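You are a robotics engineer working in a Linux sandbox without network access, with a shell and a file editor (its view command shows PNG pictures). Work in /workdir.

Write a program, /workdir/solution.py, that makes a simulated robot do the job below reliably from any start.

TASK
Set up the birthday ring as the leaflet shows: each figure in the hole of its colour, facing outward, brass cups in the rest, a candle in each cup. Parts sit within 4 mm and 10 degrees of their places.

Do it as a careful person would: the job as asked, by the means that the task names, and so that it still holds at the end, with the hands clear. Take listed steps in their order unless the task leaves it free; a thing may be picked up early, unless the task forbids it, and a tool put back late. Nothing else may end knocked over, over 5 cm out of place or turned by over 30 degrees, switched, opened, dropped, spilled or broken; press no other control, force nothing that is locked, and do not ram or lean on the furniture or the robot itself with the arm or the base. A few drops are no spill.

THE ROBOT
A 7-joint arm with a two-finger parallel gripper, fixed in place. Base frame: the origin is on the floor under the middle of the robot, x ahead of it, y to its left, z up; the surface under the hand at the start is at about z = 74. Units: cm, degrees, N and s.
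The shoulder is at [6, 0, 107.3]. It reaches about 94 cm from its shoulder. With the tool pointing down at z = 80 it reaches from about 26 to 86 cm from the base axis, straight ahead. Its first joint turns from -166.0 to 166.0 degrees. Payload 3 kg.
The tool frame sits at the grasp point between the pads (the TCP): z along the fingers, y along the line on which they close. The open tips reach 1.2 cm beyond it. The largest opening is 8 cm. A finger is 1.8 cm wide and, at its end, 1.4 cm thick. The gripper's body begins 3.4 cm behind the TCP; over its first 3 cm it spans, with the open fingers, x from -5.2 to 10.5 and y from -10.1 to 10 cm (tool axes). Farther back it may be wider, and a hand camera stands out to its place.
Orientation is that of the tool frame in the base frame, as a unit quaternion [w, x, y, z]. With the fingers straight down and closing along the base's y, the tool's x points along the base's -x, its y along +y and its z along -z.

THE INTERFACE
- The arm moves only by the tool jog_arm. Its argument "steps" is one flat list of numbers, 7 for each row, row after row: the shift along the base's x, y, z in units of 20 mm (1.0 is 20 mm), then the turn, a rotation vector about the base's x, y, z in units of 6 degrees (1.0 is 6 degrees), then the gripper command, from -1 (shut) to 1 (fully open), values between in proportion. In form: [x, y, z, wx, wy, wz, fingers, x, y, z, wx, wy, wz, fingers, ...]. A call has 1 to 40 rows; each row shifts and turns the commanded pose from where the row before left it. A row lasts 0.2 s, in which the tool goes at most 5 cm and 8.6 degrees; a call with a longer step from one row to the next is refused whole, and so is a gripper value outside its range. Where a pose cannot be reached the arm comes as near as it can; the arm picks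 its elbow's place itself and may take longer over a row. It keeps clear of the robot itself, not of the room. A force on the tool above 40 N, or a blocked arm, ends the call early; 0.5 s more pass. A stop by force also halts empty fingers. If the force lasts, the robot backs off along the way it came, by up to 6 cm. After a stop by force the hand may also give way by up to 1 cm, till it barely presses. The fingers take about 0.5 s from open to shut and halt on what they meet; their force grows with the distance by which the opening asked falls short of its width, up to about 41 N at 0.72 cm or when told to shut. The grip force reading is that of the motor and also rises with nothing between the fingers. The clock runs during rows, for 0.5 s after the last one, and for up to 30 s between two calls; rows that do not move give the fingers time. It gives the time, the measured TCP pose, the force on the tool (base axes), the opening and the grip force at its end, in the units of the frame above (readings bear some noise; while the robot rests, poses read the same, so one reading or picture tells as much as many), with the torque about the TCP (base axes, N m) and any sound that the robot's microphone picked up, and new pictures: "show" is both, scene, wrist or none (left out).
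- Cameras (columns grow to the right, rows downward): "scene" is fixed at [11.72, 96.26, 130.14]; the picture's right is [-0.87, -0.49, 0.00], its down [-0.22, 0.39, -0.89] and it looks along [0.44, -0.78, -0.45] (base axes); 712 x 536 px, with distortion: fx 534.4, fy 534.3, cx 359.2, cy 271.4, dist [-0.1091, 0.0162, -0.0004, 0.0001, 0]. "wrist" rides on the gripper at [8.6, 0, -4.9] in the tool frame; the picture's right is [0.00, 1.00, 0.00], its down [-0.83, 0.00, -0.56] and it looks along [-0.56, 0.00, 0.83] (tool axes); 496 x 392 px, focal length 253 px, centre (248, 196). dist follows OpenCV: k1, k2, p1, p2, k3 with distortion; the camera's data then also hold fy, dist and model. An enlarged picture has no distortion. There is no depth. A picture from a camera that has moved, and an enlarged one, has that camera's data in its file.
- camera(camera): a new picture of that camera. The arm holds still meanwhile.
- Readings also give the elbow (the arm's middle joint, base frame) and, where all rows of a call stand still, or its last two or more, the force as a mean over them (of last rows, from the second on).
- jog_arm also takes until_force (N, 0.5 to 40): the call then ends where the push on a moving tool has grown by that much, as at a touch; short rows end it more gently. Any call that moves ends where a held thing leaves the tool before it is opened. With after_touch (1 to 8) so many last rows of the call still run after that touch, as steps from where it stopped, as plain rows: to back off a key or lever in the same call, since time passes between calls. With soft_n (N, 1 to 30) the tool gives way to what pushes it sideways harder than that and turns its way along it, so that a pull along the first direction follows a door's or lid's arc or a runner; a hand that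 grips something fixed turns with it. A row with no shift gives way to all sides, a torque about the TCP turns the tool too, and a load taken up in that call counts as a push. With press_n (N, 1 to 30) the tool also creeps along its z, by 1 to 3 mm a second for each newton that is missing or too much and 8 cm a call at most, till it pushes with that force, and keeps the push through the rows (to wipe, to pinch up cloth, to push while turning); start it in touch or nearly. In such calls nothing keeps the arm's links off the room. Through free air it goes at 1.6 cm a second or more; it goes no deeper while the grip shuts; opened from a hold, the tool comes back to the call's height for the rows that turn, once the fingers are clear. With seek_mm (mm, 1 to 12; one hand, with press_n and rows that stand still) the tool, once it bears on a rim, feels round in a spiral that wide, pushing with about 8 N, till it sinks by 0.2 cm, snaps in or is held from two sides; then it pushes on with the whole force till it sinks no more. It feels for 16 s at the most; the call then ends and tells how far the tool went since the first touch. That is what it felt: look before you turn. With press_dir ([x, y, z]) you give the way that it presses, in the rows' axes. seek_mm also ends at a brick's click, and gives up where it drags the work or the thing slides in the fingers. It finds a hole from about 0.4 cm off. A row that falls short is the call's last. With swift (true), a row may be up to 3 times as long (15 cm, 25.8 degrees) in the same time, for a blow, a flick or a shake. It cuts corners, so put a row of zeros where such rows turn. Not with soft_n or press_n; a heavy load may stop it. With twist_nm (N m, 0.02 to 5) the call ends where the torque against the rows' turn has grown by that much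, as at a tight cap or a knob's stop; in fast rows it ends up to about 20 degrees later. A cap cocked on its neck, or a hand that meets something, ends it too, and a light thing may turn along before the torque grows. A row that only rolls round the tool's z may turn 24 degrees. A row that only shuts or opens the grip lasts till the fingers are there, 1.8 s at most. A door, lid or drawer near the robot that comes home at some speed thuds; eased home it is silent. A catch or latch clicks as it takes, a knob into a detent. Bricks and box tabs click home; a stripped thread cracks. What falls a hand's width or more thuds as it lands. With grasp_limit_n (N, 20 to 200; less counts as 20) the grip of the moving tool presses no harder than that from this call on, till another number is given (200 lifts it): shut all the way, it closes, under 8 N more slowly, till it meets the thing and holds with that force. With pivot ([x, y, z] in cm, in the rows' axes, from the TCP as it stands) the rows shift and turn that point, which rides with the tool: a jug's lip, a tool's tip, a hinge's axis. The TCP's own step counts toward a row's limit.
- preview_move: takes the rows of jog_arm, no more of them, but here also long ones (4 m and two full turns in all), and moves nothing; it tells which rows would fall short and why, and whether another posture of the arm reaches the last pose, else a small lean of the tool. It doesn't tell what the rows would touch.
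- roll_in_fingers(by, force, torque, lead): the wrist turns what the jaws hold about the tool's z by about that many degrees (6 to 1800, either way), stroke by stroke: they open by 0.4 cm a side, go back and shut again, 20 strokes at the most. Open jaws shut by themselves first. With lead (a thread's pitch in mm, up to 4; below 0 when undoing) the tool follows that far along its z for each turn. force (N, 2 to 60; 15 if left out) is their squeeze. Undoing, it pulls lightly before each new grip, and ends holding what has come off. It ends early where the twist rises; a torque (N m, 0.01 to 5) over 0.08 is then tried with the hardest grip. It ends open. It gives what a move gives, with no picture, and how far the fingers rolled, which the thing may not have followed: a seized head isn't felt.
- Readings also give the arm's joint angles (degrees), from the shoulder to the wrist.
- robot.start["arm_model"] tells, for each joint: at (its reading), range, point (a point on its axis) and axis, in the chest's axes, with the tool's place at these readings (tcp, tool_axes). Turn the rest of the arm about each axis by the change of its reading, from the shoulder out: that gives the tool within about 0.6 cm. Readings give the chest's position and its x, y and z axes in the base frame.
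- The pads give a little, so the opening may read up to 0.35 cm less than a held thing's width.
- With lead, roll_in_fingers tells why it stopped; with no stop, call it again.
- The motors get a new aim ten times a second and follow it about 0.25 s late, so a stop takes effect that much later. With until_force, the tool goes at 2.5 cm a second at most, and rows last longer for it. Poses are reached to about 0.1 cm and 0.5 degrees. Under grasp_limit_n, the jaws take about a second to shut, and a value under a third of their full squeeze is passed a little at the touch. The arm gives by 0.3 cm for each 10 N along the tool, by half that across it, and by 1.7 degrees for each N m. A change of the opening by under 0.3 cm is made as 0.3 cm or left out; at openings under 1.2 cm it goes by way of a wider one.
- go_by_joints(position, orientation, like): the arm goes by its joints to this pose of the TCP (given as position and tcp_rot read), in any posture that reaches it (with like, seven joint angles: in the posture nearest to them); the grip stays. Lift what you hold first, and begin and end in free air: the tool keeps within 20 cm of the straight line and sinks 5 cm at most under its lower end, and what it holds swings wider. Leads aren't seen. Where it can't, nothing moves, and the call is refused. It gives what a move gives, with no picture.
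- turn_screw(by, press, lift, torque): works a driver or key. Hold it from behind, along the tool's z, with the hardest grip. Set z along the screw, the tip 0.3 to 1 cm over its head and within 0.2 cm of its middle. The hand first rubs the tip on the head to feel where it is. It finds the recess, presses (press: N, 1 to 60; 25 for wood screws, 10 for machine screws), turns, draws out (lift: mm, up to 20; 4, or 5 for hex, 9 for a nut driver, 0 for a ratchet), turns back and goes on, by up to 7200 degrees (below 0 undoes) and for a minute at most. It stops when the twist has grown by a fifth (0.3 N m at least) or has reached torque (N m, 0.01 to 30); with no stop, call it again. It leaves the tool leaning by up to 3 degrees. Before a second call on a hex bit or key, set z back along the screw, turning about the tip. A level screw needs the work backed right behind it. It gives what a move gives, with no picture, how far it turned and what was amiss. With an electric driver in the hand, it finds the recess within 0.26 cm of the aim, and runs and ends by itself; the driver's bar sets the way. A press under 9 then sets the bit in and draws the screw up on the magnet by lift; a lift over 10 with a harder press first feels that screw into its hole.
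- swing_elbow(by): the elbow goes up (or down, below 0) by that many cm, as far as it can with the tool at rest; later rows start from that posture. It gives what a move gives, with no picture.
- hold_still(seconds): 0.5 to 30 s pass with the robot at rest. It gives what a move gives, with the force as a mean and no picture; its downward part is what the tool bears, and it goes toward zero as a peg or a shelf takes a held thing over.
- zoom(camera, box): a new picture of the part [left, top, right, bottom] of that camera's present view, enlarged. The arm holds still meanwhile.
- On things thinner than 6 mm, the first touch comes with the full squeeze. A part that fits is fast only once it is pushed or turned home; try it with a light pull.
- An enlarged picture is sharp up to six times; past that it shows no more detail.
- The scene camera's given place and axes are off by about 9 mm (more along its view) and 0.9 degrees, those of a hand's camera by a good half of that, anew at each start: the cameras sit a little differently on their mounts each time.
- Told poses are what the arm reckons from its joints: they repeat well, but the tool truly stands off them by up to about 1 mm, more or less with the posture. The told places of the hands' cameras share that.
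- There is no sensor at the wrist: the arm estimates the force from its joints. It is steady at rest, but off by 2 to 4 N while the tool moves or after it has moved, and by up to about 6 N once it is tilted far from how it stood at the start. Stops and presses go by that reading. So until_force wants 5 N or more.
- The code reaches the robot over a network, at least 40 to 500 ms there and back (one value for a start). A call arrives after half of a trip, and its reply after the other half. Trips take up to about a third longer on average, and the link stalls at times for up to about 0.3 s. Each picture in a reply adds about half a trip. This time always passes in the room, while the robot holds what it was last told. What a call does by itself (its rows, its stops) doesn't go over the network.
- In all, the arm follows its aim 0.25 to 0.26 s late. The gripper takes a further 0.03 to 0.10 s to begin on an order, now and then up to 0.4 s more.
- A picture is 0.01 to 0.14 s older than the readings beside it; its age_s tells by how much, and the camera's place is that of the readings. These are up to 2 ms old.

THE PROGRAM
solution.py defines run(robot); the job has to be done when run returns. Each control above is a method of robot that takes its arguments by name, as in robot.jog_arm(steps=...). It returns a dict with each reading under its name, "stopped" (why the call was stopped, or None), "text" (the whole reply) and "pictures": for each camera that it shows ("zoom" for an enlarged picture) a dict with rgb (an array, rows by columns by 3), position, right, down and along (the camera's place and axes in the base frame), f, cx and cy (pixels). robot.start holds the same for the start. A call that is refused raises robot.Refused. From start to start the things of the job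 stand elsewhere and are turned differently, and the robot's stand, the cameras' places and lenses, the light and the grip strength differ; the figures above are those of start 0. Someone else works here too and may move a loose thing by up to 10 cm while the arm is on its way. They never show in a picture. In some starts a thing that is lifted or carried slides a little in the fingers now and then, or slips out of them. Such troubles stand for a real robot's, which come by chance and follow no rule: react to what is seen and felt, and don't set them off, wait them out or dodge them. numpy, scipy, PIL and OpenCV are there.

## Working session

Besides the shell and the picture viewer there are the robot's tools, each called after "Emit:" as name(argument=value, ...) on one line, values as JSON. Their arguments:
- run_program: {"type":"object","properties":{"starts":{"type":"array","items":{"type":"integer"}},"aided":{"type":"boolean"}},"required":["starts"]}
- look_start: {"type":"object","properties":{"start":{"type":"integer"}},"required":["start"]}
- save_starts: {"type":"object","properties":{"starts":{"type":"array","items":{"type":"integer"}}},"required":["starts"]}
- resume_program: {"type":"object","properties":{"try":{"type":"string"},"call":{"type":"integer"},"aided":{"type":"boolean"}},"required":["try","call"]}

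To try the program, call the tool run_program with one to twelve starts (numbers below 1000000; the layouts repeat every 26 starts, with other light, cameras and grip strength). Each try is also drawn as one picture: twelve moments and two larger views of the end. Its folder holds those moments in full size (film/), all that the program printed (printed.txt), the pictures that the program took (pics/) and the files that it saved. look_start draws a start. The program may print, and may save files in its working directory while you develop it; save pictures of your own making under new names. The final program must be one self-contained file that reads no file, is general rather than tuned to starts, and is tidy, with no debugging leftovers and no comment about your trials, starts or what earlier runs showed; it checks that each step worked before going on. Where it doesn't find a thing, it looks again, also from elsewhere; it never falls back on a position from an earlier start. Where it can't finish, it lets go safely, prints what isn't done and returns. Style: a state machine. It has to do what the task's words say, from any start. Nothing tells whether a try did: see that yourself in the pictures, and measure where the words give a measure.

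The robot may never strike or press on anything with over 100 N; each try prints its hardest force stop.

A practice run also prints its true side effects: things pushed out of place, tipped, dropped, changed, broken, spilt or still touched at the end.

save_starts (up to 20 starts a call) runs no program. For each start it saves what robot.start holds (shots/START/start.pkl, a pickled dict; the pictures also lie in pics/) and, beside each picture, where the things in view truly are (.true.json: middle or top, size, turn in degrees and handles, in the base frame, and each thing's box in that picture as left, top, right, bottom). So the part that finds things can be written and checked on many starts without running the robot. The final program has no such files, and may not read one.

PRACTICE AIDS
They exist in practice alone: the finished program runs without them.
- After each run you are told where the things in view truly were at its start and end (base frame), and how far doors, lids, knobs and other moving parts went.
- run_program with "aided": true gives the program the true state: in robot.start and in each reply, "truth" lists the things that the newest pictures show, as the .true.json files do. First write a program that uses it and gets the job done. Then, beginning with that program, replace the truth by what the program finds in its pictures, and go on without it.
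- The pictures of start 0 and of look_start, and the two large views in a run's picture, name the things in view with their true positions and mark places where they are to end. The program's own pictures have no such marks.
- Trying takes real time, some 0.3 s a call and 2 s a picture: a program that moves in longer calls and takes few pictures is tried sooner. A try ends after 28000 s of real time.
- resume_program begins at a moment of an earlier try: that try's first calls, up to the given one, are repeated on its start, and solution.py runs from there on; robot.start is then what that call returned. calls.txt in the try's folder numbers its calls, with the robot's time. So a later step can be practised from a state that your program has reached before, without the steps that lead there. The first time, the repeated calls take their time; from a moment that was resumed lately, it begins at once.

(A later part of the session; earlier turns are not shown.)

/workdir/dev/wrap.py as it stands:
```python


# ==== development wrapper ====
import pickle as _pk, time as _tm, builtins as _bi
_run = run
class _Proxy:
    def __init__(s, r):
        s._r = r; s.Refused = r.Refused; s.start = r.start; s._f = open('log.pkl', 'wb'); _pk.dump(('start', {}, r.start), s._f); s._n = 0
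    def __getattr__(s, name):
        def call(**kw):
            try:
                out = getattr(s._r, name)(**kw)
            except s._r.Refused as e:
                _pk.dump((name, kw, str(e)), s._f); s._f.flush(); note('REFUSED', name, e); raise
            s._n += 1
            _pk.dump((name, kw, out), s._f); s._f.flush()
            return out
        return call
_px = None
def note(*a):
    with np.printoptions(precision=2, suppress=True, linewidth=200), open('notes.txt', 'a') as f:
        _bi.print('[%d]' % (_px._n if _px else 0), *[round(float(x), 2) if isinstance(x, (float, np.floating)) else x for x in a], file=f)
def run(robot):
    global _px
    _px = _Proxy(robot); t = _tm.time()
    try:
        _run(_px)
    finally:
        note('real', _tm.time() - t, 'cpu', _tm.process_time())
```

```bash
cd /workdir && wc -l src/*.py && cat dev/build.sh && cat src/00_head.py src/10_shapes.py src/20_view.py
```

```text
  107 src/00_head.py
  180 src/10_shapes.py
  106 src/20_view.py
  399 src/30_fit.py
   65 src/40_kin.py
  224 src/50_plan.py
   93 src/60_arm.py
  353 src/70_job.py
 1527 total
#!/bin/bash
cd /workdir
python3 - "$@" <<'P'
import glob,sys,re
s='\n\n'.join(open(f).read() for f in sorted(glob.glob('src/*.py')))
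if 'final' in sys.argv:
    s=''.join(l for l in s.splitlines(True) if not re.search(r'\bnote\(',l))
else:
    for a in sys.argv[1:]: s+='\n\n'+open(a).read()
    s+=open('dev/wrap.py').read()
open('solution.py','w').write(s); compile(s,'solution.py','exec'); print(len(s.splitlines()),'lines')
P
"""Sets up the birthday ring in the leaflet's order: five figures, four cups, four candles.

The hand camera is calibrated on the ring and the table is surveyed. A state machine then takes
one part at a time: it measures it, grips it, measures it again in the fingers, sets it into its
hole and checks it there. A part that cannot go straight in is first put down somewhere handier.
Lengths are in cm, angles in degrees; poses are 4 x 4 matrices in the base frame.
"""
import collections
import contextlib
import functools
import itertools

import cv2
import numpy as np
from scipy.ndimage import gaussian_filter1d
from scipy.optimize import least_squares
from scipy.spatial.transform import Rotation

X, Y, Z = np.eye(3)
inv = np.linalg.inv
norm = np.linalg.norm


class Trouble(Exception):
    """A step did not work out."""


# ---------------------------------------------------------------------------------- geometry

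def turn(axis, angle):
    """The pose that turns about an axis through the origin."""
    pose = np.eye(4)
    pose[:3, :3] = cv2.Rodrigues(np.asarray(axis, float) * np.radians(angle))[0]
    return pose


def shift(offset):
    """The pose that shifts by an offset."""
    pose = np.eye(4)
    pose[:3, 3] = offset
    return pose


def frame(axes, origin):
    """The pose with these three (nearly square) axes and this origin."""
    pose = shift(origin)
    pose[:3, :3] = Rotation.from_matrix(np.array(axes).T).as_matrix()
    return pose


def apply(pose, points):
    return np.asarray(points) @ pose[:3, :3].T + pose[:3, 3]


def nudged(pose, change):
    """The pose shifted by change[:3] and turned about its origin by change[3:], in base axes."""
    moved = turn(change[3:], 1) @ pose
    moved[:3, 3] = pose[:3, 3] + change[:3]
    return moved


def difference(pose, origin):
    """The change that nudges origin into pose."""
    spin = Rotation.from_matrix(pose[:3, :3] @ origin[:3, :3].T).as_rotvec(degrees=True)
    return np.r_[pose[:3, 3] - origin[:3, 3], spin]


def unit(vectors):
    return vectors / (norm(vectors, axis=-1, keepdims=True) + 1e-12)


def heading(vector):
    return np.degrees(np.arctan2(vector[..., 1], vector[..., 0]))


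def direction(angle):
    angle = np.radians(angle)
    return np.stack([np.cos(angle), np.sin(angle), 0 * angle], -1)


def wrapped(angle, period=360):
    return (angle + period / 2) % period - period / 2


def lean(pose):
    """How far the pose's z axis is from pointing straight up."""
    return np.degrees(np.arccos(np.clip(pose[..., 2, 2], -1, 1)))


def circle(count):
    return direction(np.arange(count) * 360 / count)


def grid(*axes):
    return np.stack(np.meshgrid(*axes, indexing="ij"), -1).reshape(-1, len(axes)).astype(float)


def span(low, high, step):
    return np.linspace(low, high, int(np.ceil(abs(high - low) / step)) + 1)


def disc(radius):
    return cv2.getStructuringElement(cv2.MORPH_ELLIPSE, (2 * round(radius) + 1,) * 2)


FINGERS_DOWN = turn(Y, 180)
CAMERA_IN_TOOL = frame([Y, [-0.8269, 0, -0.5623], [-0.5623, 0, 0.8269]], [8.6, 0, -4.94])
# ---------------------------------------------------------------------------------- shapes

def along_edges(starts, ends, step):
    """Points along straight edges, and the edges' directions there."""
    edges = ends - starts
    counts = np.maximum(1, np.round(norm(edges, axis=1) / step)).astype(int)
    index = np.repeat(np.arange(len(edges)), counts)
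    share = (np.arange(len(index)) - (np.cumsum(counts) - counts)[index] + 0.5) / counts[index]
    return starts[index] + share[:, None] * edges[index], unit(edges)[index]


def behind(boxes, eye, points, margin=0.12):
    """Which points are hidden from eye by boxes, each given by two opposite corners."""
    walls = (boxes + [[-margin], [margin]] - eye)[:, :, None] / (points - eye + 1e-9)
    entry, leave = walls.min(1).max(-1), walls.max(1).min(-1)
    return ((entry < leave) & (entry < 1) & (leave > 0)).any(0)


class Shape:
    """A solid: a body turned about z, from (radius, z) pairs, and a plate, from an (x, z) outline."""

    def __init__(self, name, colour, profile=(), outline=(), thickness=1.19, step=0.3, mouth=None):
        self.name, self.colour, self.step, self.mouth = name, colour, step, mouth
        self.profile = np.array(profile, float).reshape(-1, 2)
        self.outline = np.array(outline, float).reshape(-1, 2)
        self.round = not len(self.outline)
        self.rims = self.profile[:, 0, None, None] * circle(32) + self.profile[:, 1, None, None] * Z
        edges = [(self.rims.reshape(-1, 3), np.tile(np.cross(Z, circle(32)), (len(self.rims), 1)))]
        skin = [along_edges(self.rims[:-1, ::3].reshape(-1, 3), self.rims[1:, ::3].reshape(-1, 3), 0.5)[0]]
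        corners = np.insert(self.outline, 1, 0, axis=1)
        half = thickness / 2
        self.layers = np.array([corners - half * Y, corners + half * Y])
        if not self.round:
            edges += [along_edges(layer, np.roll(layer, -1, 0), step) for layer in self.layers]
            edges.append(along_edges(*self.layers, step / 2))
            polygon = self.outline.astype(np.float32)
            face = grid(*[span(values.min(), values.max(), 2 * step) for values in self.outline.T])
            face = np.array([p for p in face if cv2.pointPolygonTest(polygon, p.tolist(), False) >= 0])
            skin += [np.insert(face, 1, side, axis=1) for side in (-half, half)]
            border = along_edges(corners, np.roll(corners, -1, 0), 2 * step)[0]
            skin += [np.vstack([corners, border]) + side * Y for side in span(-half, half, 2 * step)]
        self.points, self.tangents = (np.vstack(part) for part in zip(*edges))
        self.cloud = np.vstack(skin + [self.rims[:, ::2].reshape(-1, 3)])
        self.middle = (self.cloud.min(0) + self.cloud.max(0)) / 2
        self.radius = norm(self.cloud - self.middle, axis=1).max()
        self.height = self.cloud[:, 2].max()
        pieces = list(np.hstack([self.rims[:-1], self.rims[1:]])) + [self.layers.reshape(-1, 3)] * (not self.round)
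        self.boxes = np.array([(piece.min(0), piece.max(0)) for piece in pieces])

    def hides(self, eye, points):
        return behind(self.boxes, eye, points)

    def draw(self, canvas, project):
        """Fills the silhouette in; project turns the shape's points into pixels."""
        rims, layers = (np.round(np.clip(project(points), -2e4, 2e4) * 16).astype(np.int32)
                        for points in (self.rims, self.layers))
        sides = np.concatenate([layers, np.roll(layers, -1, 1)]).swapaxes(0, 1)
        for points in itertools.chain(np.hstack([rims[:-1], rims[1:]]), np.ascontiguousarray(sides)):
            cv2.fillConvexPoly(canvas, cv2.convexHull(points), 1, shift=4)
        for layer in () if self.round else layers:
            cv2.fillPoly(canvas, [layer], 1, shift=4)
        return canvas

    def contour(self, eye, marks):
        """Points on the silhouette (and on the rim of a mouth) as seen from eye, with outward directions."""
        (radius, height), (widening, rise) = self.profile[:-1].T, np.diff(self.profile, axis=0).T
        cosine = (radius + widening / (rise + 1e-9) * (eye[2] - height)) / norm(eye[:2])
        points, tangents = [self.points], [self.tangents]
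        for side in (-1, 1):
            grazed = abs(cosine) < 1
            out = direction(heading(eye) + side * np.degrees(np.arccos(cosine[grazed])))
            low, high = (end[grazed, :1] * out + end[grazed, 1:] * Z
                         for end in (self.profile[:-1], self.profile[1:]))
            for whole, more in zip((points, tangents), along_edges(low, high, self.step * 0.6)):
                whole.append(more)
        points, tangents = np.vstack(points), np.vstack(tangents)
        outward = unit(np.cross(tangents, points - eye))
        ahead = unit(self.middle - eye)
        right = unit(np.cross(ahead, [0.01, 0.02, 1]))
        axes = np.array([right, np.cross(ahead, right), ahead]).T
        focal = 260 * norm(self.middle - eye) / self.radius

        def project(places):
            local = (places - eye) @ axes
            return local[..., :2] / np.maximum(local[..., 2:], 0.5) * focal + 320

        canvas = self.draw(np.zeros((640, 640), np.uint8), project)
        reach = outward * 2.2 / focal * norm(points - eye, axis=1, keepdims=True)
        outer, inner = (canvas[tuple(np.clip(np.round(project(points + side * reach)), 0, 639).astype(int).T[::-1])]
                        .astype(int) for side in (1, -1))
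        edge = outer != inner
        points, outward = points[edge], (outward * (inner - outer)[:, None])[edge]
        if marks and self.mouth and ahead[2] < -0.45:
            rim = np.vstack([radius * circle(18) + self.height * Z for radius in (self.mouth, self.profile[-1, 0])])
            points, outward = np.vstack([points, rim]), np.vstack([outward, unit(np.cross(rim - eye, np.cross(Z, rim)))])
        return points, outward


class RingShape(Shape):
    """The ring, with its origin in the middle of its top and its x axis through the blue hole."""

    COLOURS = ("blue", None, "red", None, "green", "yellow", None, "pink", None)
    HOLES = 10 * circle(9)
    INNER, OUTER, THICKNESS = 7.5, 12.5, 2.06

    def __init__(self):
        radii = span(self.INNER, self.OUTER, 0.3)
        super().__init__("ring", None, [(self.OUTER, -self.THICKNESS), (self.OUTER, 0)])
        self.cloud = (radii[:, None, None] * circle(240)).reshape(-1, 3)
        self.middle = np.zeros(3)
        circles = [(hole, 0.86, 24) for hole in self.HOLES] + [(0, self.INNER, 60), (0, self.OUTER, 90)]
        circles += [(hole, 1.975, 32) for hole, colour in zip(self.HOLES, self.COLOURS) if colour]
        self.points = np.vstack([centre + radius * circle(count) for centre, radius, count in circles])
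        self.tangents = np.cross(Z, np.vstack([circle(count) for _, _, count in circles]))

    def contour(self, eye, marks):
        return self.points, unit(np.cross(self.tangents, self.points - eye))

    def hides(self, eye, points):
        crossing = norm((eye + (points - eye) * eye[2] / (eye[2] - points[:, 2:]))[:, :2], axis=1)
        return (points[:, 2] < 0.1) & (crossing > self.INNER - 0.1) & (crossing < self.OUTER + 0.1)


class Thing:
    """A shape at a pose. A part that sits in the ring knows its hole."""

    def __init__(self, shape, pose):
        self.shape, self.pose, self.hole = shape, pose, None

    @property
    def middle(self):
        return apply(self.pose, self.shape.middle)

    @property
    def cloud(self):
        return apply(self.pose, self.shape.cloud)


def mirrored(half):
    return list(half) + [(-x, z) for x, z in reversed(half) if x > 1e-6]


def arc(x, z, radius, first, last, count):
    return [(x + radius * dx, z + radius * dz) for dx, dz, _ in direction(np.linspace(first, last, count))]


def slab(name, length, width, height):
    return Shape(name, None, (), mirrored([(length / 2, 0), (length / 2, height)]), width, step=0.25)


FOOT = [(0.835, 0), (0.835, 1.4), (1.245, 1.4), (1.245, 1.76)]
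STAR = Shape("star", "yellow", FOOT, mirrored(
    [(0.5, 1.76), (0.5, 3.05), (1.44, 2.54), (1.12, 4.18), (2.34, 5.29), (0.69, 5.48), (0, 6.99)]))
TREE = Shape("tree", "green", FOOT, mirrored(
    [(0.6, 1.76), (0.6, 2.78), (2.25, 2.78), (0.84, 4.79), (1.65, 4.79), (0, 7.8)]))
HEART = Shape("heart", "pink", FOOT, mirrored([(0.46, 1.76)] + arc(1.11, 5.22, 1.28, -30, 135, 10) + [(0, 5.85)]))
TOADSTOOL = Shape("toadstool", "red", FOOT, mirrored([(0.88, 1.76), (0.6, 4.06)] + arc(0, 4.06, 2.37, 0, 90, 8)))
NUMBER = Shape("number", "blue", FOOT, [  # it reads rightly from its -y side
    (0.81, 1.76), (0.81, 3.31), (1.61, 3.31), (1.61, 4.31), (0.81, 4.31), (0.81, 7.9), (-0.28, 7.9),
    (-2.59, 4.34), (-2.59, 3.31), (-0.28, 3.31), (-0.28, 1.76)])
CUP = Shape("cup", "brass", [(0.835, 0), (0.835, 1.42), (1.36, 1.42), (1.645, 1.69), (1.62, 1.74),
                             (0.9, 1.74), (0.9, 3.12)], mouth=0.755)
CANDLE = Shape("candle", "wax", [(0.55, 0), (0.62, 0.1), (0.625, 7.7), (0.53, 8.46), (0.17, 8.97)])
FIGURES = (STAR, TREE, HEART, TOADSTOOL, NUMBER)
PARTS = {**dict.fromkeys(FIGURES, 1), CANDLE: 4, CUP: 4}
RING = RingShape()
LEAFLET = Shape("leaflet", None, (), [(0, 0), (19.3, 0), (18.6, 26.5)], thickness=42, step=0.25)
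PEG = 1.4  # length of a figure's or a cup's peg
CUP_FLOOR = 1.7  # height at which a candle stands in its cup
BLOCK_FLOOR = 0.5  # height at which a part stands in a hole of a block
STEPS = ([(shape, RING.COLOURS.index(shape.colour)) for shape in FIGURES]
         + [(shape, hole) for shape in (CUP, CANDLE) for hole, colour in enumerate(RING.COLOURS) if not colour])
TOLERANCE = (0.35, 7)  # how far a part may be from its seat


def finger_boxes(opening):
    """The pads and the fingers behind them, in the tool frame."""
    one = np.array([[(-0.9, 0, -0.6), (0.9, 1.4, 1.2)], [(-1, 0.6, -1.5), (1, 2.1, -0.6)],
                    [(-1.05, 1.1, -3.4), (1.05, 2.7, -1.5)]]) + opening / 2 * Y
    return np.vstack([one, np.sort(one * [1, -1, 1], axis=1)])
# ---------------------------------------------------------------------------------- pictures

COLOURS = {  # ranges of hue and of saturation
    "blue": [(200, 240, 0.3, 2)], "green": [(85, 155, 0.22, 2)], "red": [(-6, 15, 0.42, 2)],
    "pink": [(-45, -5, 0.2, 2)], "yellow": [(39.5, 66, 0.46, 2)], "wax": [(32.5, 62, 0.48, 0.86)],
    "brass": [(24, 58, 0.69, 2), (35, 64, 0.53, 2)], "brown": [(19, 33, 0.3, 0.72)],
    "wood": [(22, 52, 0.24, 0.54)], "teal": [(160, 198, 0.3, 2)], "grey": [(-360, 360, -1, 0.25)]}


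class View:
    """A picture of the hand camera. Its mount is the camera's true pose in the told one."""

    def __init__(self, picture, mount, gains, opening):
        self.rgb, self.opening, self.tints = picture["rgb"], opening, {}
        self.hsv = cv2.cvtColor(cv2.GaussianBlur(self.rgb * np.float32(gains / 255), (0, 0), 0.7), cv2.COLOR_RGB2HSV)
        self.size = np.array(self.rgb.shape[1::-1])
        self.focal, self.centre = picture["f"], np.array([picture["cx"], picture["cy"]]) - 0.5
        self.told = frame([picture["right"], picture["down"], picture["along"]], picture["position"])
        self.tool = self.told @ inv(CAMERA_IN_TOOL)
        self.pose = self.told @ mount
        self.contrast = cv2.cvtColor(self.rgb.astype(np.float32) / 255, cv2.COLOR_RGB2Lab) * np.float32([0.6, 1, 1])

    @property
    def eye(self):
        return self.pose[:3, 3]

    def depth(self, points):
        return np.maximum((points - self.eye) @ self.pose[:3, 2], 0.5)

    def project(self, points):
        across = (points - self.eye) @ self.pose[:3, :2]
        return across * (self.focal / self.depth(points))[..., None] + self.centre

    def on_level(self, pixels, height):
        """Where the rays through these pixels meet a level plane."""
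        rays = (np.asarray(pixels) - self.centre) / self.focal @ self.pose[:3, :2].T + self.pose[:3, 2]
        return self.eye + rays * (height - self.eye[2]) / np.minimum(rays[..., 2:], -0.01)

    def frames(self, pixels, border=3):
        return ((pixels >= border) & (pixels <= self.size - 1 - border)).all(-1)

    def shows(self, points, things=()):
        """Which points are in the picture, and hidden neither by the fingers nor by these things."""
        seen = self.frames(self.project(points), 5)
        to_tool = inv(self.tool)
        seen &= ~behind(finger_boxes(self.opening), apply(to_tool, self.eye), apply(to_tool, points))
        rays = unit(points - self.eye)
        for thing in things:
            if (norm(np.cross(rays, thing.middle - self.eye), axis=1) < thing.shape.radius + 0.5).any():
                to_thing = inv(thing.pose)
                seen &= ~thing.shape.hides(apply(to_thing, self.eye), apply(to_thing, points))
        return seen

    def tint(self, colour, leniency=0):
        """How surely each pixel has the colour, from 0 to 1."""
        if (colour, leniency) not in self.tints:
            hue, saturation = self.hsv[..., 0], self.hsv[..., 1]
            within = [np.minimum(((last - first) / 2 - abs(wrapped(hue - (first + last) / 2))) / 4,
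                                 np.minimum(saturation - palest, fullest - saturation) / 0.1)
                      for first, last, palest, fullest in COLOURS[colour]]
            self.tints[colour, leniency] = np.clip(0.5 + leniency + np.max(within, axis=0), 0, 1)
        return self.tints[colour, leniency]

    def silhouette(self, things):
        canvas = np.zeros(self.rgb.shape[:2], np.uint8)
        for thing in things:
            thing.shape.draw(canvas, lambda points: self.project(apply(thing.pose, points)))
        return canvas

    def outline(self, shape, pose, things, marks=True):
        """The visible points of a shape's contour (and marks), and their outward directions."""
        centre = apply(pose, shape.middle)
        if not self.frames(self.project(centre), -1.5 * shape.radius * self.focal / self.depth(centre)):
            return np.empty((2, 0, 3))
        points, outward = shape.contour(apply(inv(pose), self.eye), marks)
        points, outward = apply(pose, points), outward @ pose[:3, :3].T
        seen = self.shows(points, things)
        return points[seen], outward[seen]

    def edges(self, points, outward, reach, colour=None):
        """Looks for an edge across each point, within reach (cm), or for the end of a colour.

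        Returns the offsets to it in pixels (nan where there is none), and by how many pixels a
        point goes that way for each cm along the base's axes.
        """
        pixels = self.project(points)
        slopes = np.stack([self.project(points + 0.01 * axis) - pixels for axis in (X, Y, Z)], 1) * 100
        tangents = np.einsum("ni,nij->nj", np.cross(outward, points - self.eye), slopes)
        normals = unit(tangents[:, ::-1] * [-1, 1])
        width = max(2.0, reach * self.focal / np.median(self.depth(points)))
        offsets = np.arange(-np.ceil(width) - 2, width + 2.1, 0.5)
        lines = pixels[:, None] + normals[:, None] * offsets[:, None]
        if colour:
            strength = -30 * gaussian_filter1d(sample(self.tint(colour), lines), 2, axis=1, order=1)
        else:
            strength = norm(gaussian_filter1d(sample(self.contrast, lines), 1.4, axis=1, order=1), axis=2)
        before, here, after = strength[:, :-2], strength[:, 1:-1], strength[:, 2:]
        peaks = (here >= before) & (here > after) & (here > 0.7) & (abs(offsets[1:-1]) <= width)
        best = np.arange(len(points)), (peaks * here / (1 + (offsets[1:-1] / width) ** 2)).argmax(1)
        fine = 0.25 * (before - after)[best] / ((before - 2 * here + after)[best] - 1e-6)
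        return np.where(peaks[best], offsets[1:-1][best[1]] + fine, np.nan), np.einsum("nij,nj->ni", slopes, normals)


def sample(picture, pixels):
    """The picture's values at a table of pixel positions."""
    return cv2.remap(picture, pixels.astype(np.float32), None, cv2.INTER_LINEAR, borderMode=cv2.BORDER_REPLICATE)
```

```bash
cd /workdir && cat src/30_fit.py
```

```text
# ---------------------------------------------------------------------------------- fitting

RESTING = np.array([3, 3, 0.04, 0.4, 0.4, 40])  # how far a pose may give: shifts, then turns
LEVEL = np.array([3, 3, 0.08, 0.01, 0.01, 5])
SEATED = np.array([0.1, 0.1, 0.06, 1, 1, 15])
FREE = np.array([3, 3, 2, 30, 30, 40])


def robust_step(slopes, offsets, scales, weights, pull, stiffness):
    """The change that explains most offsets, against a spring that draws it towards pull."""
    change = np.zeros(slopes.shape[1])
    for widening in (3, 2, 1.4, 1, 1):
        weighted = slopes.T * weights / (1 + ((offsets - slopes @ change) / (widening * scales)) ** 2) ** 2
        change = np.linalg.solve(weighted @ slopes + stiffness, weighted @ offsets + stiffness @ pull)
    return change


def edge_terms(view, shape, pose, things, reach, colour=None):
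    """Contour points with an edge near them: points, gradients, offsets, tolerances and weights."""
    points, outward = view.outline(shape, pose, things, marks=not colour)
    if len(points) < 8:
        return None
    offsets, gradients = view.edges(points, outward, reach, colour)
    found = np.isfinite(offsets)
    if colour and shape in FIGURES:
        found &= apply(inv(pose), points)[:, 2] > PEG - 0.05
    pixels_per_cm = norm(gradients, axis=1)
    weights = 25 / max(len(points), 50) / (0.3 + 0.008 * pixels_per_cm) ** 2
    return [values[found] for values in (points, gradients, offsets, 0.6 + 0.35 * reach * pixels_per_cm, weights)]


def fit(shape, guess, views, things, slack=RESTING, reach=0.8, pivot=None):
    """Moves a shape onto its contours in the views. Slack counts in the axes of pivot."""
    pivot = shift(apply(guess, shape.middle)) if pivot is None else pivot
    axes = np.kron(np.eye(2), pivot[:3, :3])
    stiffness = axes @ np.diag(1 / np.square(slack)) @ axes.T
    stages = [(r, shape.colour) for r in (1.4, 1.0, 0.8, 0.6, 0.4, 0.3) if r <= reach]
    moved, relative = pivot, inv(pivot) @ guess
    for stage in stages + [(0.2, None), (0.12, None), (0.06, None)]:
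        terms = list(filter(None, (edge_terms(view, shape, moved @ relative, things, *stage) for view in views)))
        if not terms:
            break
        points, gradients, *rest = map(np.concatenate, zip(*terms))
        slopes = np.hstack([gradients, np.radians(np.cross(points - moved[:3, 3], gradients))])
        moved = nudged(moved, robust_step(slopes, *rest, difference(pivot, moved), stiffness))
    pose = moved @ relative
    if shape in (CUP, CANDLE):  # keeps its roll, which no picture shows
        pose = pose @ turn(Z, -difference(pose, guess)[3:] @ pose[:3, 2])
    return pose


def support(shape, pose, views, things, least=30):
    """The share of a shape's visible contour that the views bear out; nan if too little is in view."""
    votes = []
    for view in views:
        points, outward = view.outline(shape, pose, things)
        if len(points) < 8:
            continue
        offsets, gradients = view.edges(points, outward, 0.25)
        good = abs(offsets) < 0.7 + 0.045 * norm(gradients, axis=1)
        if shape.colour:
            inside = view.project(points[:, None] - outward[:, None] * np.array([[0.12], [0.25], [0.4]]))
            bare = (apply(inv(pose), points)[:, 2] < PEG) & (shape in FIGURES)
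            good &= bare | (sample(view.tint(shape.colour, 1), inside).max(1) > 0.5)
        votes.extend(good)
    return np.mean(votes) if len(votes) >= least else np.nan


def right_way_round(pose, views, things):
    """A cup's ends look alike in outline; its upper end is the socket if it shows a dark mouth."""
    other = pose @ shift(CUP.height * Z) @ turn(X, 180)
    socket_up, peg_up = sorted([pose, other], key=lean)
    rim, mouth = (apply(socket_up, radius * circle(24) + CUP.height * Z) for radius in (0.77, 0.52))
    contrasts = []
    for view in views:
        if unit(view.eye - rim[0]) @ socket_up[:3, 2] > 0.45 and view.shows(rim, things).all():
            bright, dark = np.log(10.0 + sample(view.rgb, view.project(np.array([rim, mouth])))[..., 1])
            contrasts.append(np.mean(abs(bright - dark)))
    note('mouth', np.array(contrasts))
    if not contrasts:
        return pose
    return fit(CUP, socket_up if np.median(contrasts) > 0.24 else peg_up, views, things, RESTING, 0.3)


def resting_turns(shape):
    """The ways in which a part rests on a level surface, from the best (upright) to the worst."""
    if shape is CUP:
        tilts = (0, 64.4, 117.6, 180)
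    elif shape is CANDLE:
        tilts = (0, 90)
    else:
        flat = 90 + np.degrees(np.arctan2(0.65, shape.height - FOOT[-1][1]))
        tilts = (0, flat, -flat) if shape is NUMBER else (0, flat)
    return [turn(X, tilt) for tilt in tilts]


def odd_turns(shape):
    """Ways in which a part may lean on something or lie on its edge."""
    if shape.round:
        return [turn(X, tilt) for tilt in (20, 45, 70, 90, 110, 145)]
    return [turn(X, tilt) for tilt in (-115, -70, 70, 115)] + [turn(Y, tilt) for tilt in (-120, -70, 70, 120, 180)]


def settled(shape, orientation, level):
    """The pose in which a shape, so turned, touches the level with its middle over the origin."""
    middle = apply(orientation, shape.middle)
    return shift([-middle[0], -middle[1], level - apply(orientation, shape.cloud)[:, 2].min()]) @ orientation


def guesses(shape, view, world, families):
    """For each unexplained patch of a shape's colour, the stances that cover it best, with scores."""
    unexplained = ~cv2.dilate(view.silhouette(world.parts), disc(2))
    mask = cv2.morphologyEx(np.uint8(view.tint(shape.colour) > 0.5) & unexplained, cv2.MORPH_OPEN, np.ones((3, 3)))
    _, labels, boxes, centres = cv2.connectedComponentsWithStats(cv2.morphologyEx(mask, cv2.MORPH_CLOSE, np.ones((3, 3))))
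    for label in range(1, len(boxes)):
        place = view.on_level(centres[label], families[0][0][2, 3] + 1.5)
        scale = view.depth(place) / view.focal
        if not (2 < boxes[label, 4] * scale ** 2 < 70 and world.on_table(place, 6)):
            continue
        zoom = 6 * scale
        pad = int(9 * shape.radius)
        corner = boxes[label, :2] - pad / zoom
        patch = cv2.warpAffine(np.float32(labels == label), np.c_[np.eye(2), -corner] * zoom,
                               tuple(int(side * zoom) + 2 * pad + 1 for side in boxes[label, 2:4]))

        def match(stance):
            height = apply(stance, shape.middle)[2]
            pose = shift(view.on_level(centres[label], height) * [1, 1, 0]) @ stance
            stencil = shape.draw(np.zeros((2 * pad + 1,) * 2, np.uint8),
                                 lambda points: (view.project(apply(pose, points)) - centres[label]) * zoom + pad)
            halo = cv2.dilate(stencil, np.ones((7, 7)))
            _, score, _, spot = cv2.minMaxLoc(cv2.matchTemplate(patch, np.float32(2 * stencil) - halo, cv2.TM_CCORR))
            pixel = corner + (np.array(spot) + pad) / zoom
            return score / stencil.sum(), shift(view.on_level(pixel, height) * [1, 1, 0]) @ stance

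        ranked = [best_first(map(match, stances))[:1 if shape.round else 2] for stances in families]
        yield from ranked[0] + best_first(itertools.chain(*ranked[1:]))[:4]


def best_first(scored):
    return sorted(scored, key=lambda entry: -entry[0])


def search(shape, views, world, odd):
    """Looks for the missing parts of a shape, and adds them to the world."""
    families = []
    for orientation in resting_turns(shape) + odd_turns(shape) * odd:
        upright = abs(orientation[2, 2]) > 0.999
        level = world.table + (1 if odd else BLOCK_FLOOR * (shape is CANDLE and upright))
        full = 360 if not upright or shape is NUMBER else 1 if shape.round else 180
        families.append([settled(shape, turn(Z, yaw) @ orientation, level) for yaw in range(0, full, 18)])
    tried, results = [], []
    for hole in (hole for kind, hole in world.open_steps() if kind is shape):
        seats = [world.seat(shape, hole) @ turn(Z, yaw) for yaw in range(0, 1 if shape.round else 360, 12)]
        pose = max(seats, key=lambda seat: np.nan_to_num(support(shape, seat, views, world.things)))
        pose = fit(shape, pose, views, world.things, SEATED, 0.2)
        results.append((np.nan_to_num(support(shape, pose, views, world.things)) + 0.05, pose))
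    for score, pose in best_first(guess for view in views for guess in guesses(shape, view, world, families)):
        middle = apply(pose, shape.middle)
        alike = sum(norm(apply(other, shape.middle) - middle) < 2.5 and other[:3, 2] @ pose[:3, 2] > 0.9 for other in tried)
        if score > 0.3 and alike < (3 if shape.round else 6) and len(tried) < 70 and world.has_room(shape, pose):
            tried.append(pose)
            for _ in range(1 + odd):
                pose = fit(shape, pose, views, world.things, FREE if odd else RESTING, 1.4 if odd else 0.8)
            results.append((np.nan_to_num(support(shape, pose, views, world.things)), pose))
    for score, pose in best_first(results):
        if world.missing(shape) and score > (0.66 if odd else 0.72) and world.has_room(shape, pose):
            note('found', shape.name, score, apply(pose, shape.middle), lean(pose), heading(pose[:3, 0]), odd)
            world.parts.append(Thing(shape, right_way_round(pose, views, world.things) if shape is CUP else pose))
        elif world.has_room(shape, pose) and score > 0.55: note('  passed', shape.name, score, apply(pose, shape.middle), lean(pose))


def cells_around(point):
    """A level grid of points, half a cm apart."""
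    side = span(-70, 70, 0.5)
    return grid(side, side, [0]).reshape(len(side), -1, 3) + point * [1, 1, 0]


def mosaic(views, colour, cells, height):
    """Which cells of a level grid have the colour in most views that frame them."""
    votes = 0
    for view in views:
        pixels = view.project(cells + height * Z)
        votes += view.frames(pixels) * (sample(view.tint(colour), pixels) - 0.45)
    return np.uint8(votes > 0)


def spot_ring(views, height):
    """The ring's rough pose from its wood and the pattern of its coloured holes, or None."""
    cells = cells_around(np.mean([view.on_level(view.size / 2, height) for view in views], axis=0))

    def coverage(colour, inner, outer):
        side = span(-outer, outer, 0.5)
        band = np.float32(abs(np.hypot(*np.meshgrid(side, side)) - (inner + outer) / 2) < (outer - inner) / 2)
        return cv2.filter2D(np.float32(mosaic(views, colour, cells, height)), -1, band / band.sum())

    wood = coverage("wood", RING.INNER, RING.OUTER) - coverage("wood", 0, RING.INNER - 1)
    marks = [(hole, coverage(colour, 1, 2)) for hole, colour in zip(RING.HOLES, RING.COLOURS) if colour]
    best, most = None, 3.2
    for yaw in range(0, 360, 2):
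        total = 2 * wood + sum(np.roll(mark, np.round(apply(turn(Z, yaw), -2 * hole)[:2]).astype(int), (0, 1))
                               for hole, mark in marks)
        if total.max() > most:
            best, most = shift(cells.reshape(-1, 3)[total.argmax()] + height * Z) @ turn(Z, yaw), total.max()
    note('spot', most)
    return best


def calibrate(views, height):
    """The camera's mount and the ring's pose that agree with views of the ring from several sides."""
    sightings = []
    for view in views:
        ring = spot_ring([view], height)
        if ring is not None:
            ring = fit(RING, ring, [view], (), [3, 3, 3, 3, 3, 9], 0.8)
            if support(RING, ring, [view], ()) > 0.6:
                sightings.append((view, ring, view.project(apply(ring, RING.HOLES))))
    if len(sightings) < 4:
        raise Trouble("the ring was seen from too few sides")
    first = sightings[0][1]

    def poses(values):
        return nudged(np.eye(4), values[:6]), shift(values[6:9]) @ turn(Z, values[9])

    def misses(values):
        mount, ring = poses(values)
        for view in views:
            view.pose = view.told @ mount
        return np.ravel([view.project(apply(ring, RING.HOLES)) - seen for view, _, seen in sightings])

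    best = least_squares(misses, np.r_[np.zeros(6), first[:3, 3], heading(first[:3, 0])], loss="soft_l1", f_scale=0.5)
    note('calibration', len(sightings), best.x, np.mean(abs(best.fun)), abs(best.fun).max())
    if np.median(abs(misses(best.x))) > 1:
        raise Trouble("the views of the ring do not agree")
    return poses(best.x)


def colour_gains(views, ring):
    """Gains for red, green and blue that give the ring's bare wood its usual colour."""
    bare = apply(ring @ turn(Z, 20), RING.HOLES)
    wood = np.median(np.vstack([sample(view.rgb, view.project(bare)[None])[0] for view in views]), axis=0)
    gains = np.array([1, 0.84, 0.625]) / wood
    return gains / gains[1]


def find_leaflet(views, ring, table):
    """The pose at which the leaning sheet stands out best from its surroundings, or None."""
    up = unit(np.array([18.6, 0, 26.5]))
    border = np.array([y * Y for y in span(-19, 19, 3.5)] + [s * 21 * Y + h * up for s in (-1, 1) for h in (3, 7, 11, 15)])
    inward = np.where(border[:, 2:] > 0, -np.sign(border[:, 1:2]) * Y, up)
    whiteness = [np.log(20 + np.float32(cv2.morphologyEx(view.rgb.min(2), cv2.MORPH_CLOSE, np.ones((21, 21)))))
                 for view in views]

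    def scores(places, width):
        along, across = direction(places[:, 2])[:, None], direction(places[:, 2] + 90)[:, None]
        sides = [places[:, None] * [1, 1, 0] + p[:, :1] * along + p[:, 1:2] * across + (p[:, 2:] + table) * Z
                 for p in (border + width * inward, border - width * inward)]
        total, count = 0, 0
        for view, white in zip(views, whiteness):
            inner, outer = (view.project(side) for side in sides)
            seen = view.frames(inner) & view.frames(outer)
            total += seen * np.clip(sample(white, inner) - sample(white, outer), -0.3, 0.3)
            count += seen
        return (total / np.maximum(count, 1)).mean(1)

    places = grid(span(-40, 40, 2.5), span(-40, 40, 2.5), span(-56, 56, 7)) + [*ring[:2, 3], heading(ring[:3, 3])]
    for width in (2.0, 1.0, 0.5, 0.25):
        rated = scores(places, width)
        best = places[rated > rated.max() - 0.003]
        best = best[norm(best - np.median(best, axis=0), axis=1).argmin()]
        places = best + grid(*[span(-1, 1, 0.25)] * 3) * [width, width, 3 * width]
    note('leaflet', best, rated.max())
    return shift([*best[:2], table]) @ turn(Z, best[2]) if rated.max() > 0.08 else None


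def find_slabs(views, name, colour, height, cells, table):
    """Box-like things of a colour and a height that lie on the table."""
    top, foot = (cv2.morphologyEx(mosaic(views, colour, cells, table + level), cv2.MORPH_CLOSE, disc(3))
                 for level in (height, 0))
    solid = cv2.morphologyEx(top & foot, cv2.MORPH_OPEN, disc(3), iterations=2)
    for outline in cv2.findContours(solid, cv2.RETR_LIST, cv2.CHAIN_APPROX_NONE)[0]:
        flat = np.float32(cells[outline[:, 0, 1], outline[:, 0, 0], :2])
        centre, sides, angle = cv2.minAreaRect(flat)
        if max(sides) < 27 and min(sides) < 18 and cv2.contourArea(flat) > 60:
            note(name, np.array(centre), np.array(sides), angle)
            yield Thing(slab(name, sides[0] + 0.3, sides[1] + 0.3, height), shift([*centre, table]) @ turn(Z, angle))


def misfit(shape, pose, seat):
    """How far a part is from a seat: as a distance, and as an angle that ignores its symmetries."""
    relative = inv(seat) @ pose
    twist = 0 if shape.round else wrapped(heading(relative[:3, 0]), 360 if shape is NUMBER else 180)
    return norm(apply(relative, shape.middle[2] * Z) - shape.middle[2] * Z), np.hypot(lean(relative), twist)


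class World:
    """What is known to be on the table."""

    def __init__(self, ring):
        self.ring = Thing(RING, ring)
        self.table = ring[2, 3] - RING.THICKNESS
        self.parts, self.fixtures = [], []
        self.border = np.float32((self.ring.middle + 70 * circle(12))[:, :2])
        self.spots = np.empty((0, 3))

    @property
    def things(self):
        return [self.ring] + self.fixtures + self.parts

    def besides(self, *left_out):
        return [thing for thing in self.things if thing not in left_out]

    def missing(self, shape):
        return PARTS[shape] - sum(part.shape is shape for part in self.parts)

    def filled(self, shape, hole):
        return any(part.shape is shape and part.hole == hole for part in self.parts)

    def open_steps(self):
        return [step for step in STEPS if not self.filled(*step)]

    def take_stock(self):
        """Notes which parts sit well at which holes."""
        for part in self.parts:
            holes = [hole for shape, hole in STEPS if shape is part.shape
                     and np.less(misfit(shape, part.pose, self.seat(shape, hole)), TOLERANCE).all()]
            part.hole = holes[0] if holes else None

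    def seat(self, shape, hole):
        """The pose of a part that sits at a hole and faces outward."""
        bottom = RING.HOLES[hole] + (CUP_FLOOR * (shape is CANDLE) - PEG) * Z
        return self.ring.pose @ shift(bottom) @ turn(Z, heading(bottom) + 90)

    def move_ring(self, pose):
        change = pose @ inv(self.ring.pose)
        for thing in [self.ring] + [part for part in self.parts if part.hole is not None]:
            thing.pose = change @ thing.pose

    def on_table(self, point, margin):
        return cv2.pointPolygonTest(self.border, point[:2].tolist(), True) > -margin

    def has_room(self, shape, pose):
        """Whether a part could be there: on the table, apart from the others, not behind the leaflet."""
        middle = apply(pose, shape.middle)
        if not (self.on_table(middle, 2) and -0.5 < apply(pose, shape.cloud)[:, 2].min() - self.table < 4):
            return False
        if any(thing.shape is LEAFLET and (abs(apply(inv(thing.pose), middle)[:2] - [30, 0]) < [29, 21]).all()
               for thing in self.fixtures):
            return False
        return all(norm(part.middle - middle) > 2 for part in self.parts)

    def chart(self, views):
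        """Finds the table's border and spots well inside it, the leaflet, the blocks and the present."""
        cells = cells_around(self.ring.middle)
        _, labels, boxes, _ = cv2.connectedComponentsWithStats(cv2.erode(mosaic(views, "grey", cells, self.table), disc(1)))
        if len(boxes) > 1:
            bare = labels == 1 + boxes[1:, 4].argmax()
            self.border = cv2.convexHull(np.float32(cells[bare][:, :2]))
            room = cv2.distanceTransform(np.uint8(bare), cv2.DIST_L2, 3) / 2
            self.spots = cells[::10, ::10][room[::10, ::10] > 7]
        leaflet = find_leaflet(views, self.ring.pose, self.table)
        slabs = [*find_slabs(views, "block", "brown", 2.05, cells, self.table),
                 *find_slabs(views, "present", "teal", 7.1, cells, self.table)]
        self.fixtures = [thing for thing in slabs if self.on_table(thing.middle, 0)]
        if leaflet is not None:
            self.fixtures.append(Thing(LEAFLET, leaflet))

    def track_ring(self, views):
        """Follows the ring in the views, unless one of them shows that it is not there."""
        things = self.besides(self.ring)
        pose = fit(RING, self.ring.pose, views, things, LEVEL, 0.4)
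        there = not any(support(RING, pose, [view], things) < 0.5 for view in views)
        note('ring', np.array([support(RING, pose, [view], things) for view in views]), difference(pose, self.ring.pose))
        if there:
            self.move_ring(pose)
        return there

    def update(self, views):
        """Finds the ring anew, forgets the parts that are gone, and searches for all that are missing."""
        if support(RING, self.ring.pose, views, self.besides(self.ring), 100) < 0.65:
            pose = spot_ring(views, self.ring.pose[2, 3])
            pose = fit(RING, self.ring.pose if pose is None else pose, views, (), LEVEL)
            note('ring anew', support(RING, pose, views, ()), difference(pose, self.ring.pose))
            if support(RING, pose, views, ()) > 0.5:
                self.move_ring(pose)
        for part in list(self.parts):
            others = self.besides(part)
            pose = fit(part.shape, part.pose, views, others, RESTING if part.hole is None else SEATED, 0.2)
            score = support(part.shape, pose, views, others, 60)
            if score < (0.62 if part.hole is None else 0.45):
                note('gone', part.shape.name, part.middle, score)
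                self.parts.remove(part)
            elif score > 0.72:
                part.pose = pose
                if part.hole is not None: note('seated', part.shape.name, score, np.array(misfit(part.shape, pose, self.seat(part.shape, part.hole))))
        for odd, shape in itertools.product((False, True), PARTS):
            if self.missing(shape):
                search(shape, views, self, odd)
        self.take_stock()
```

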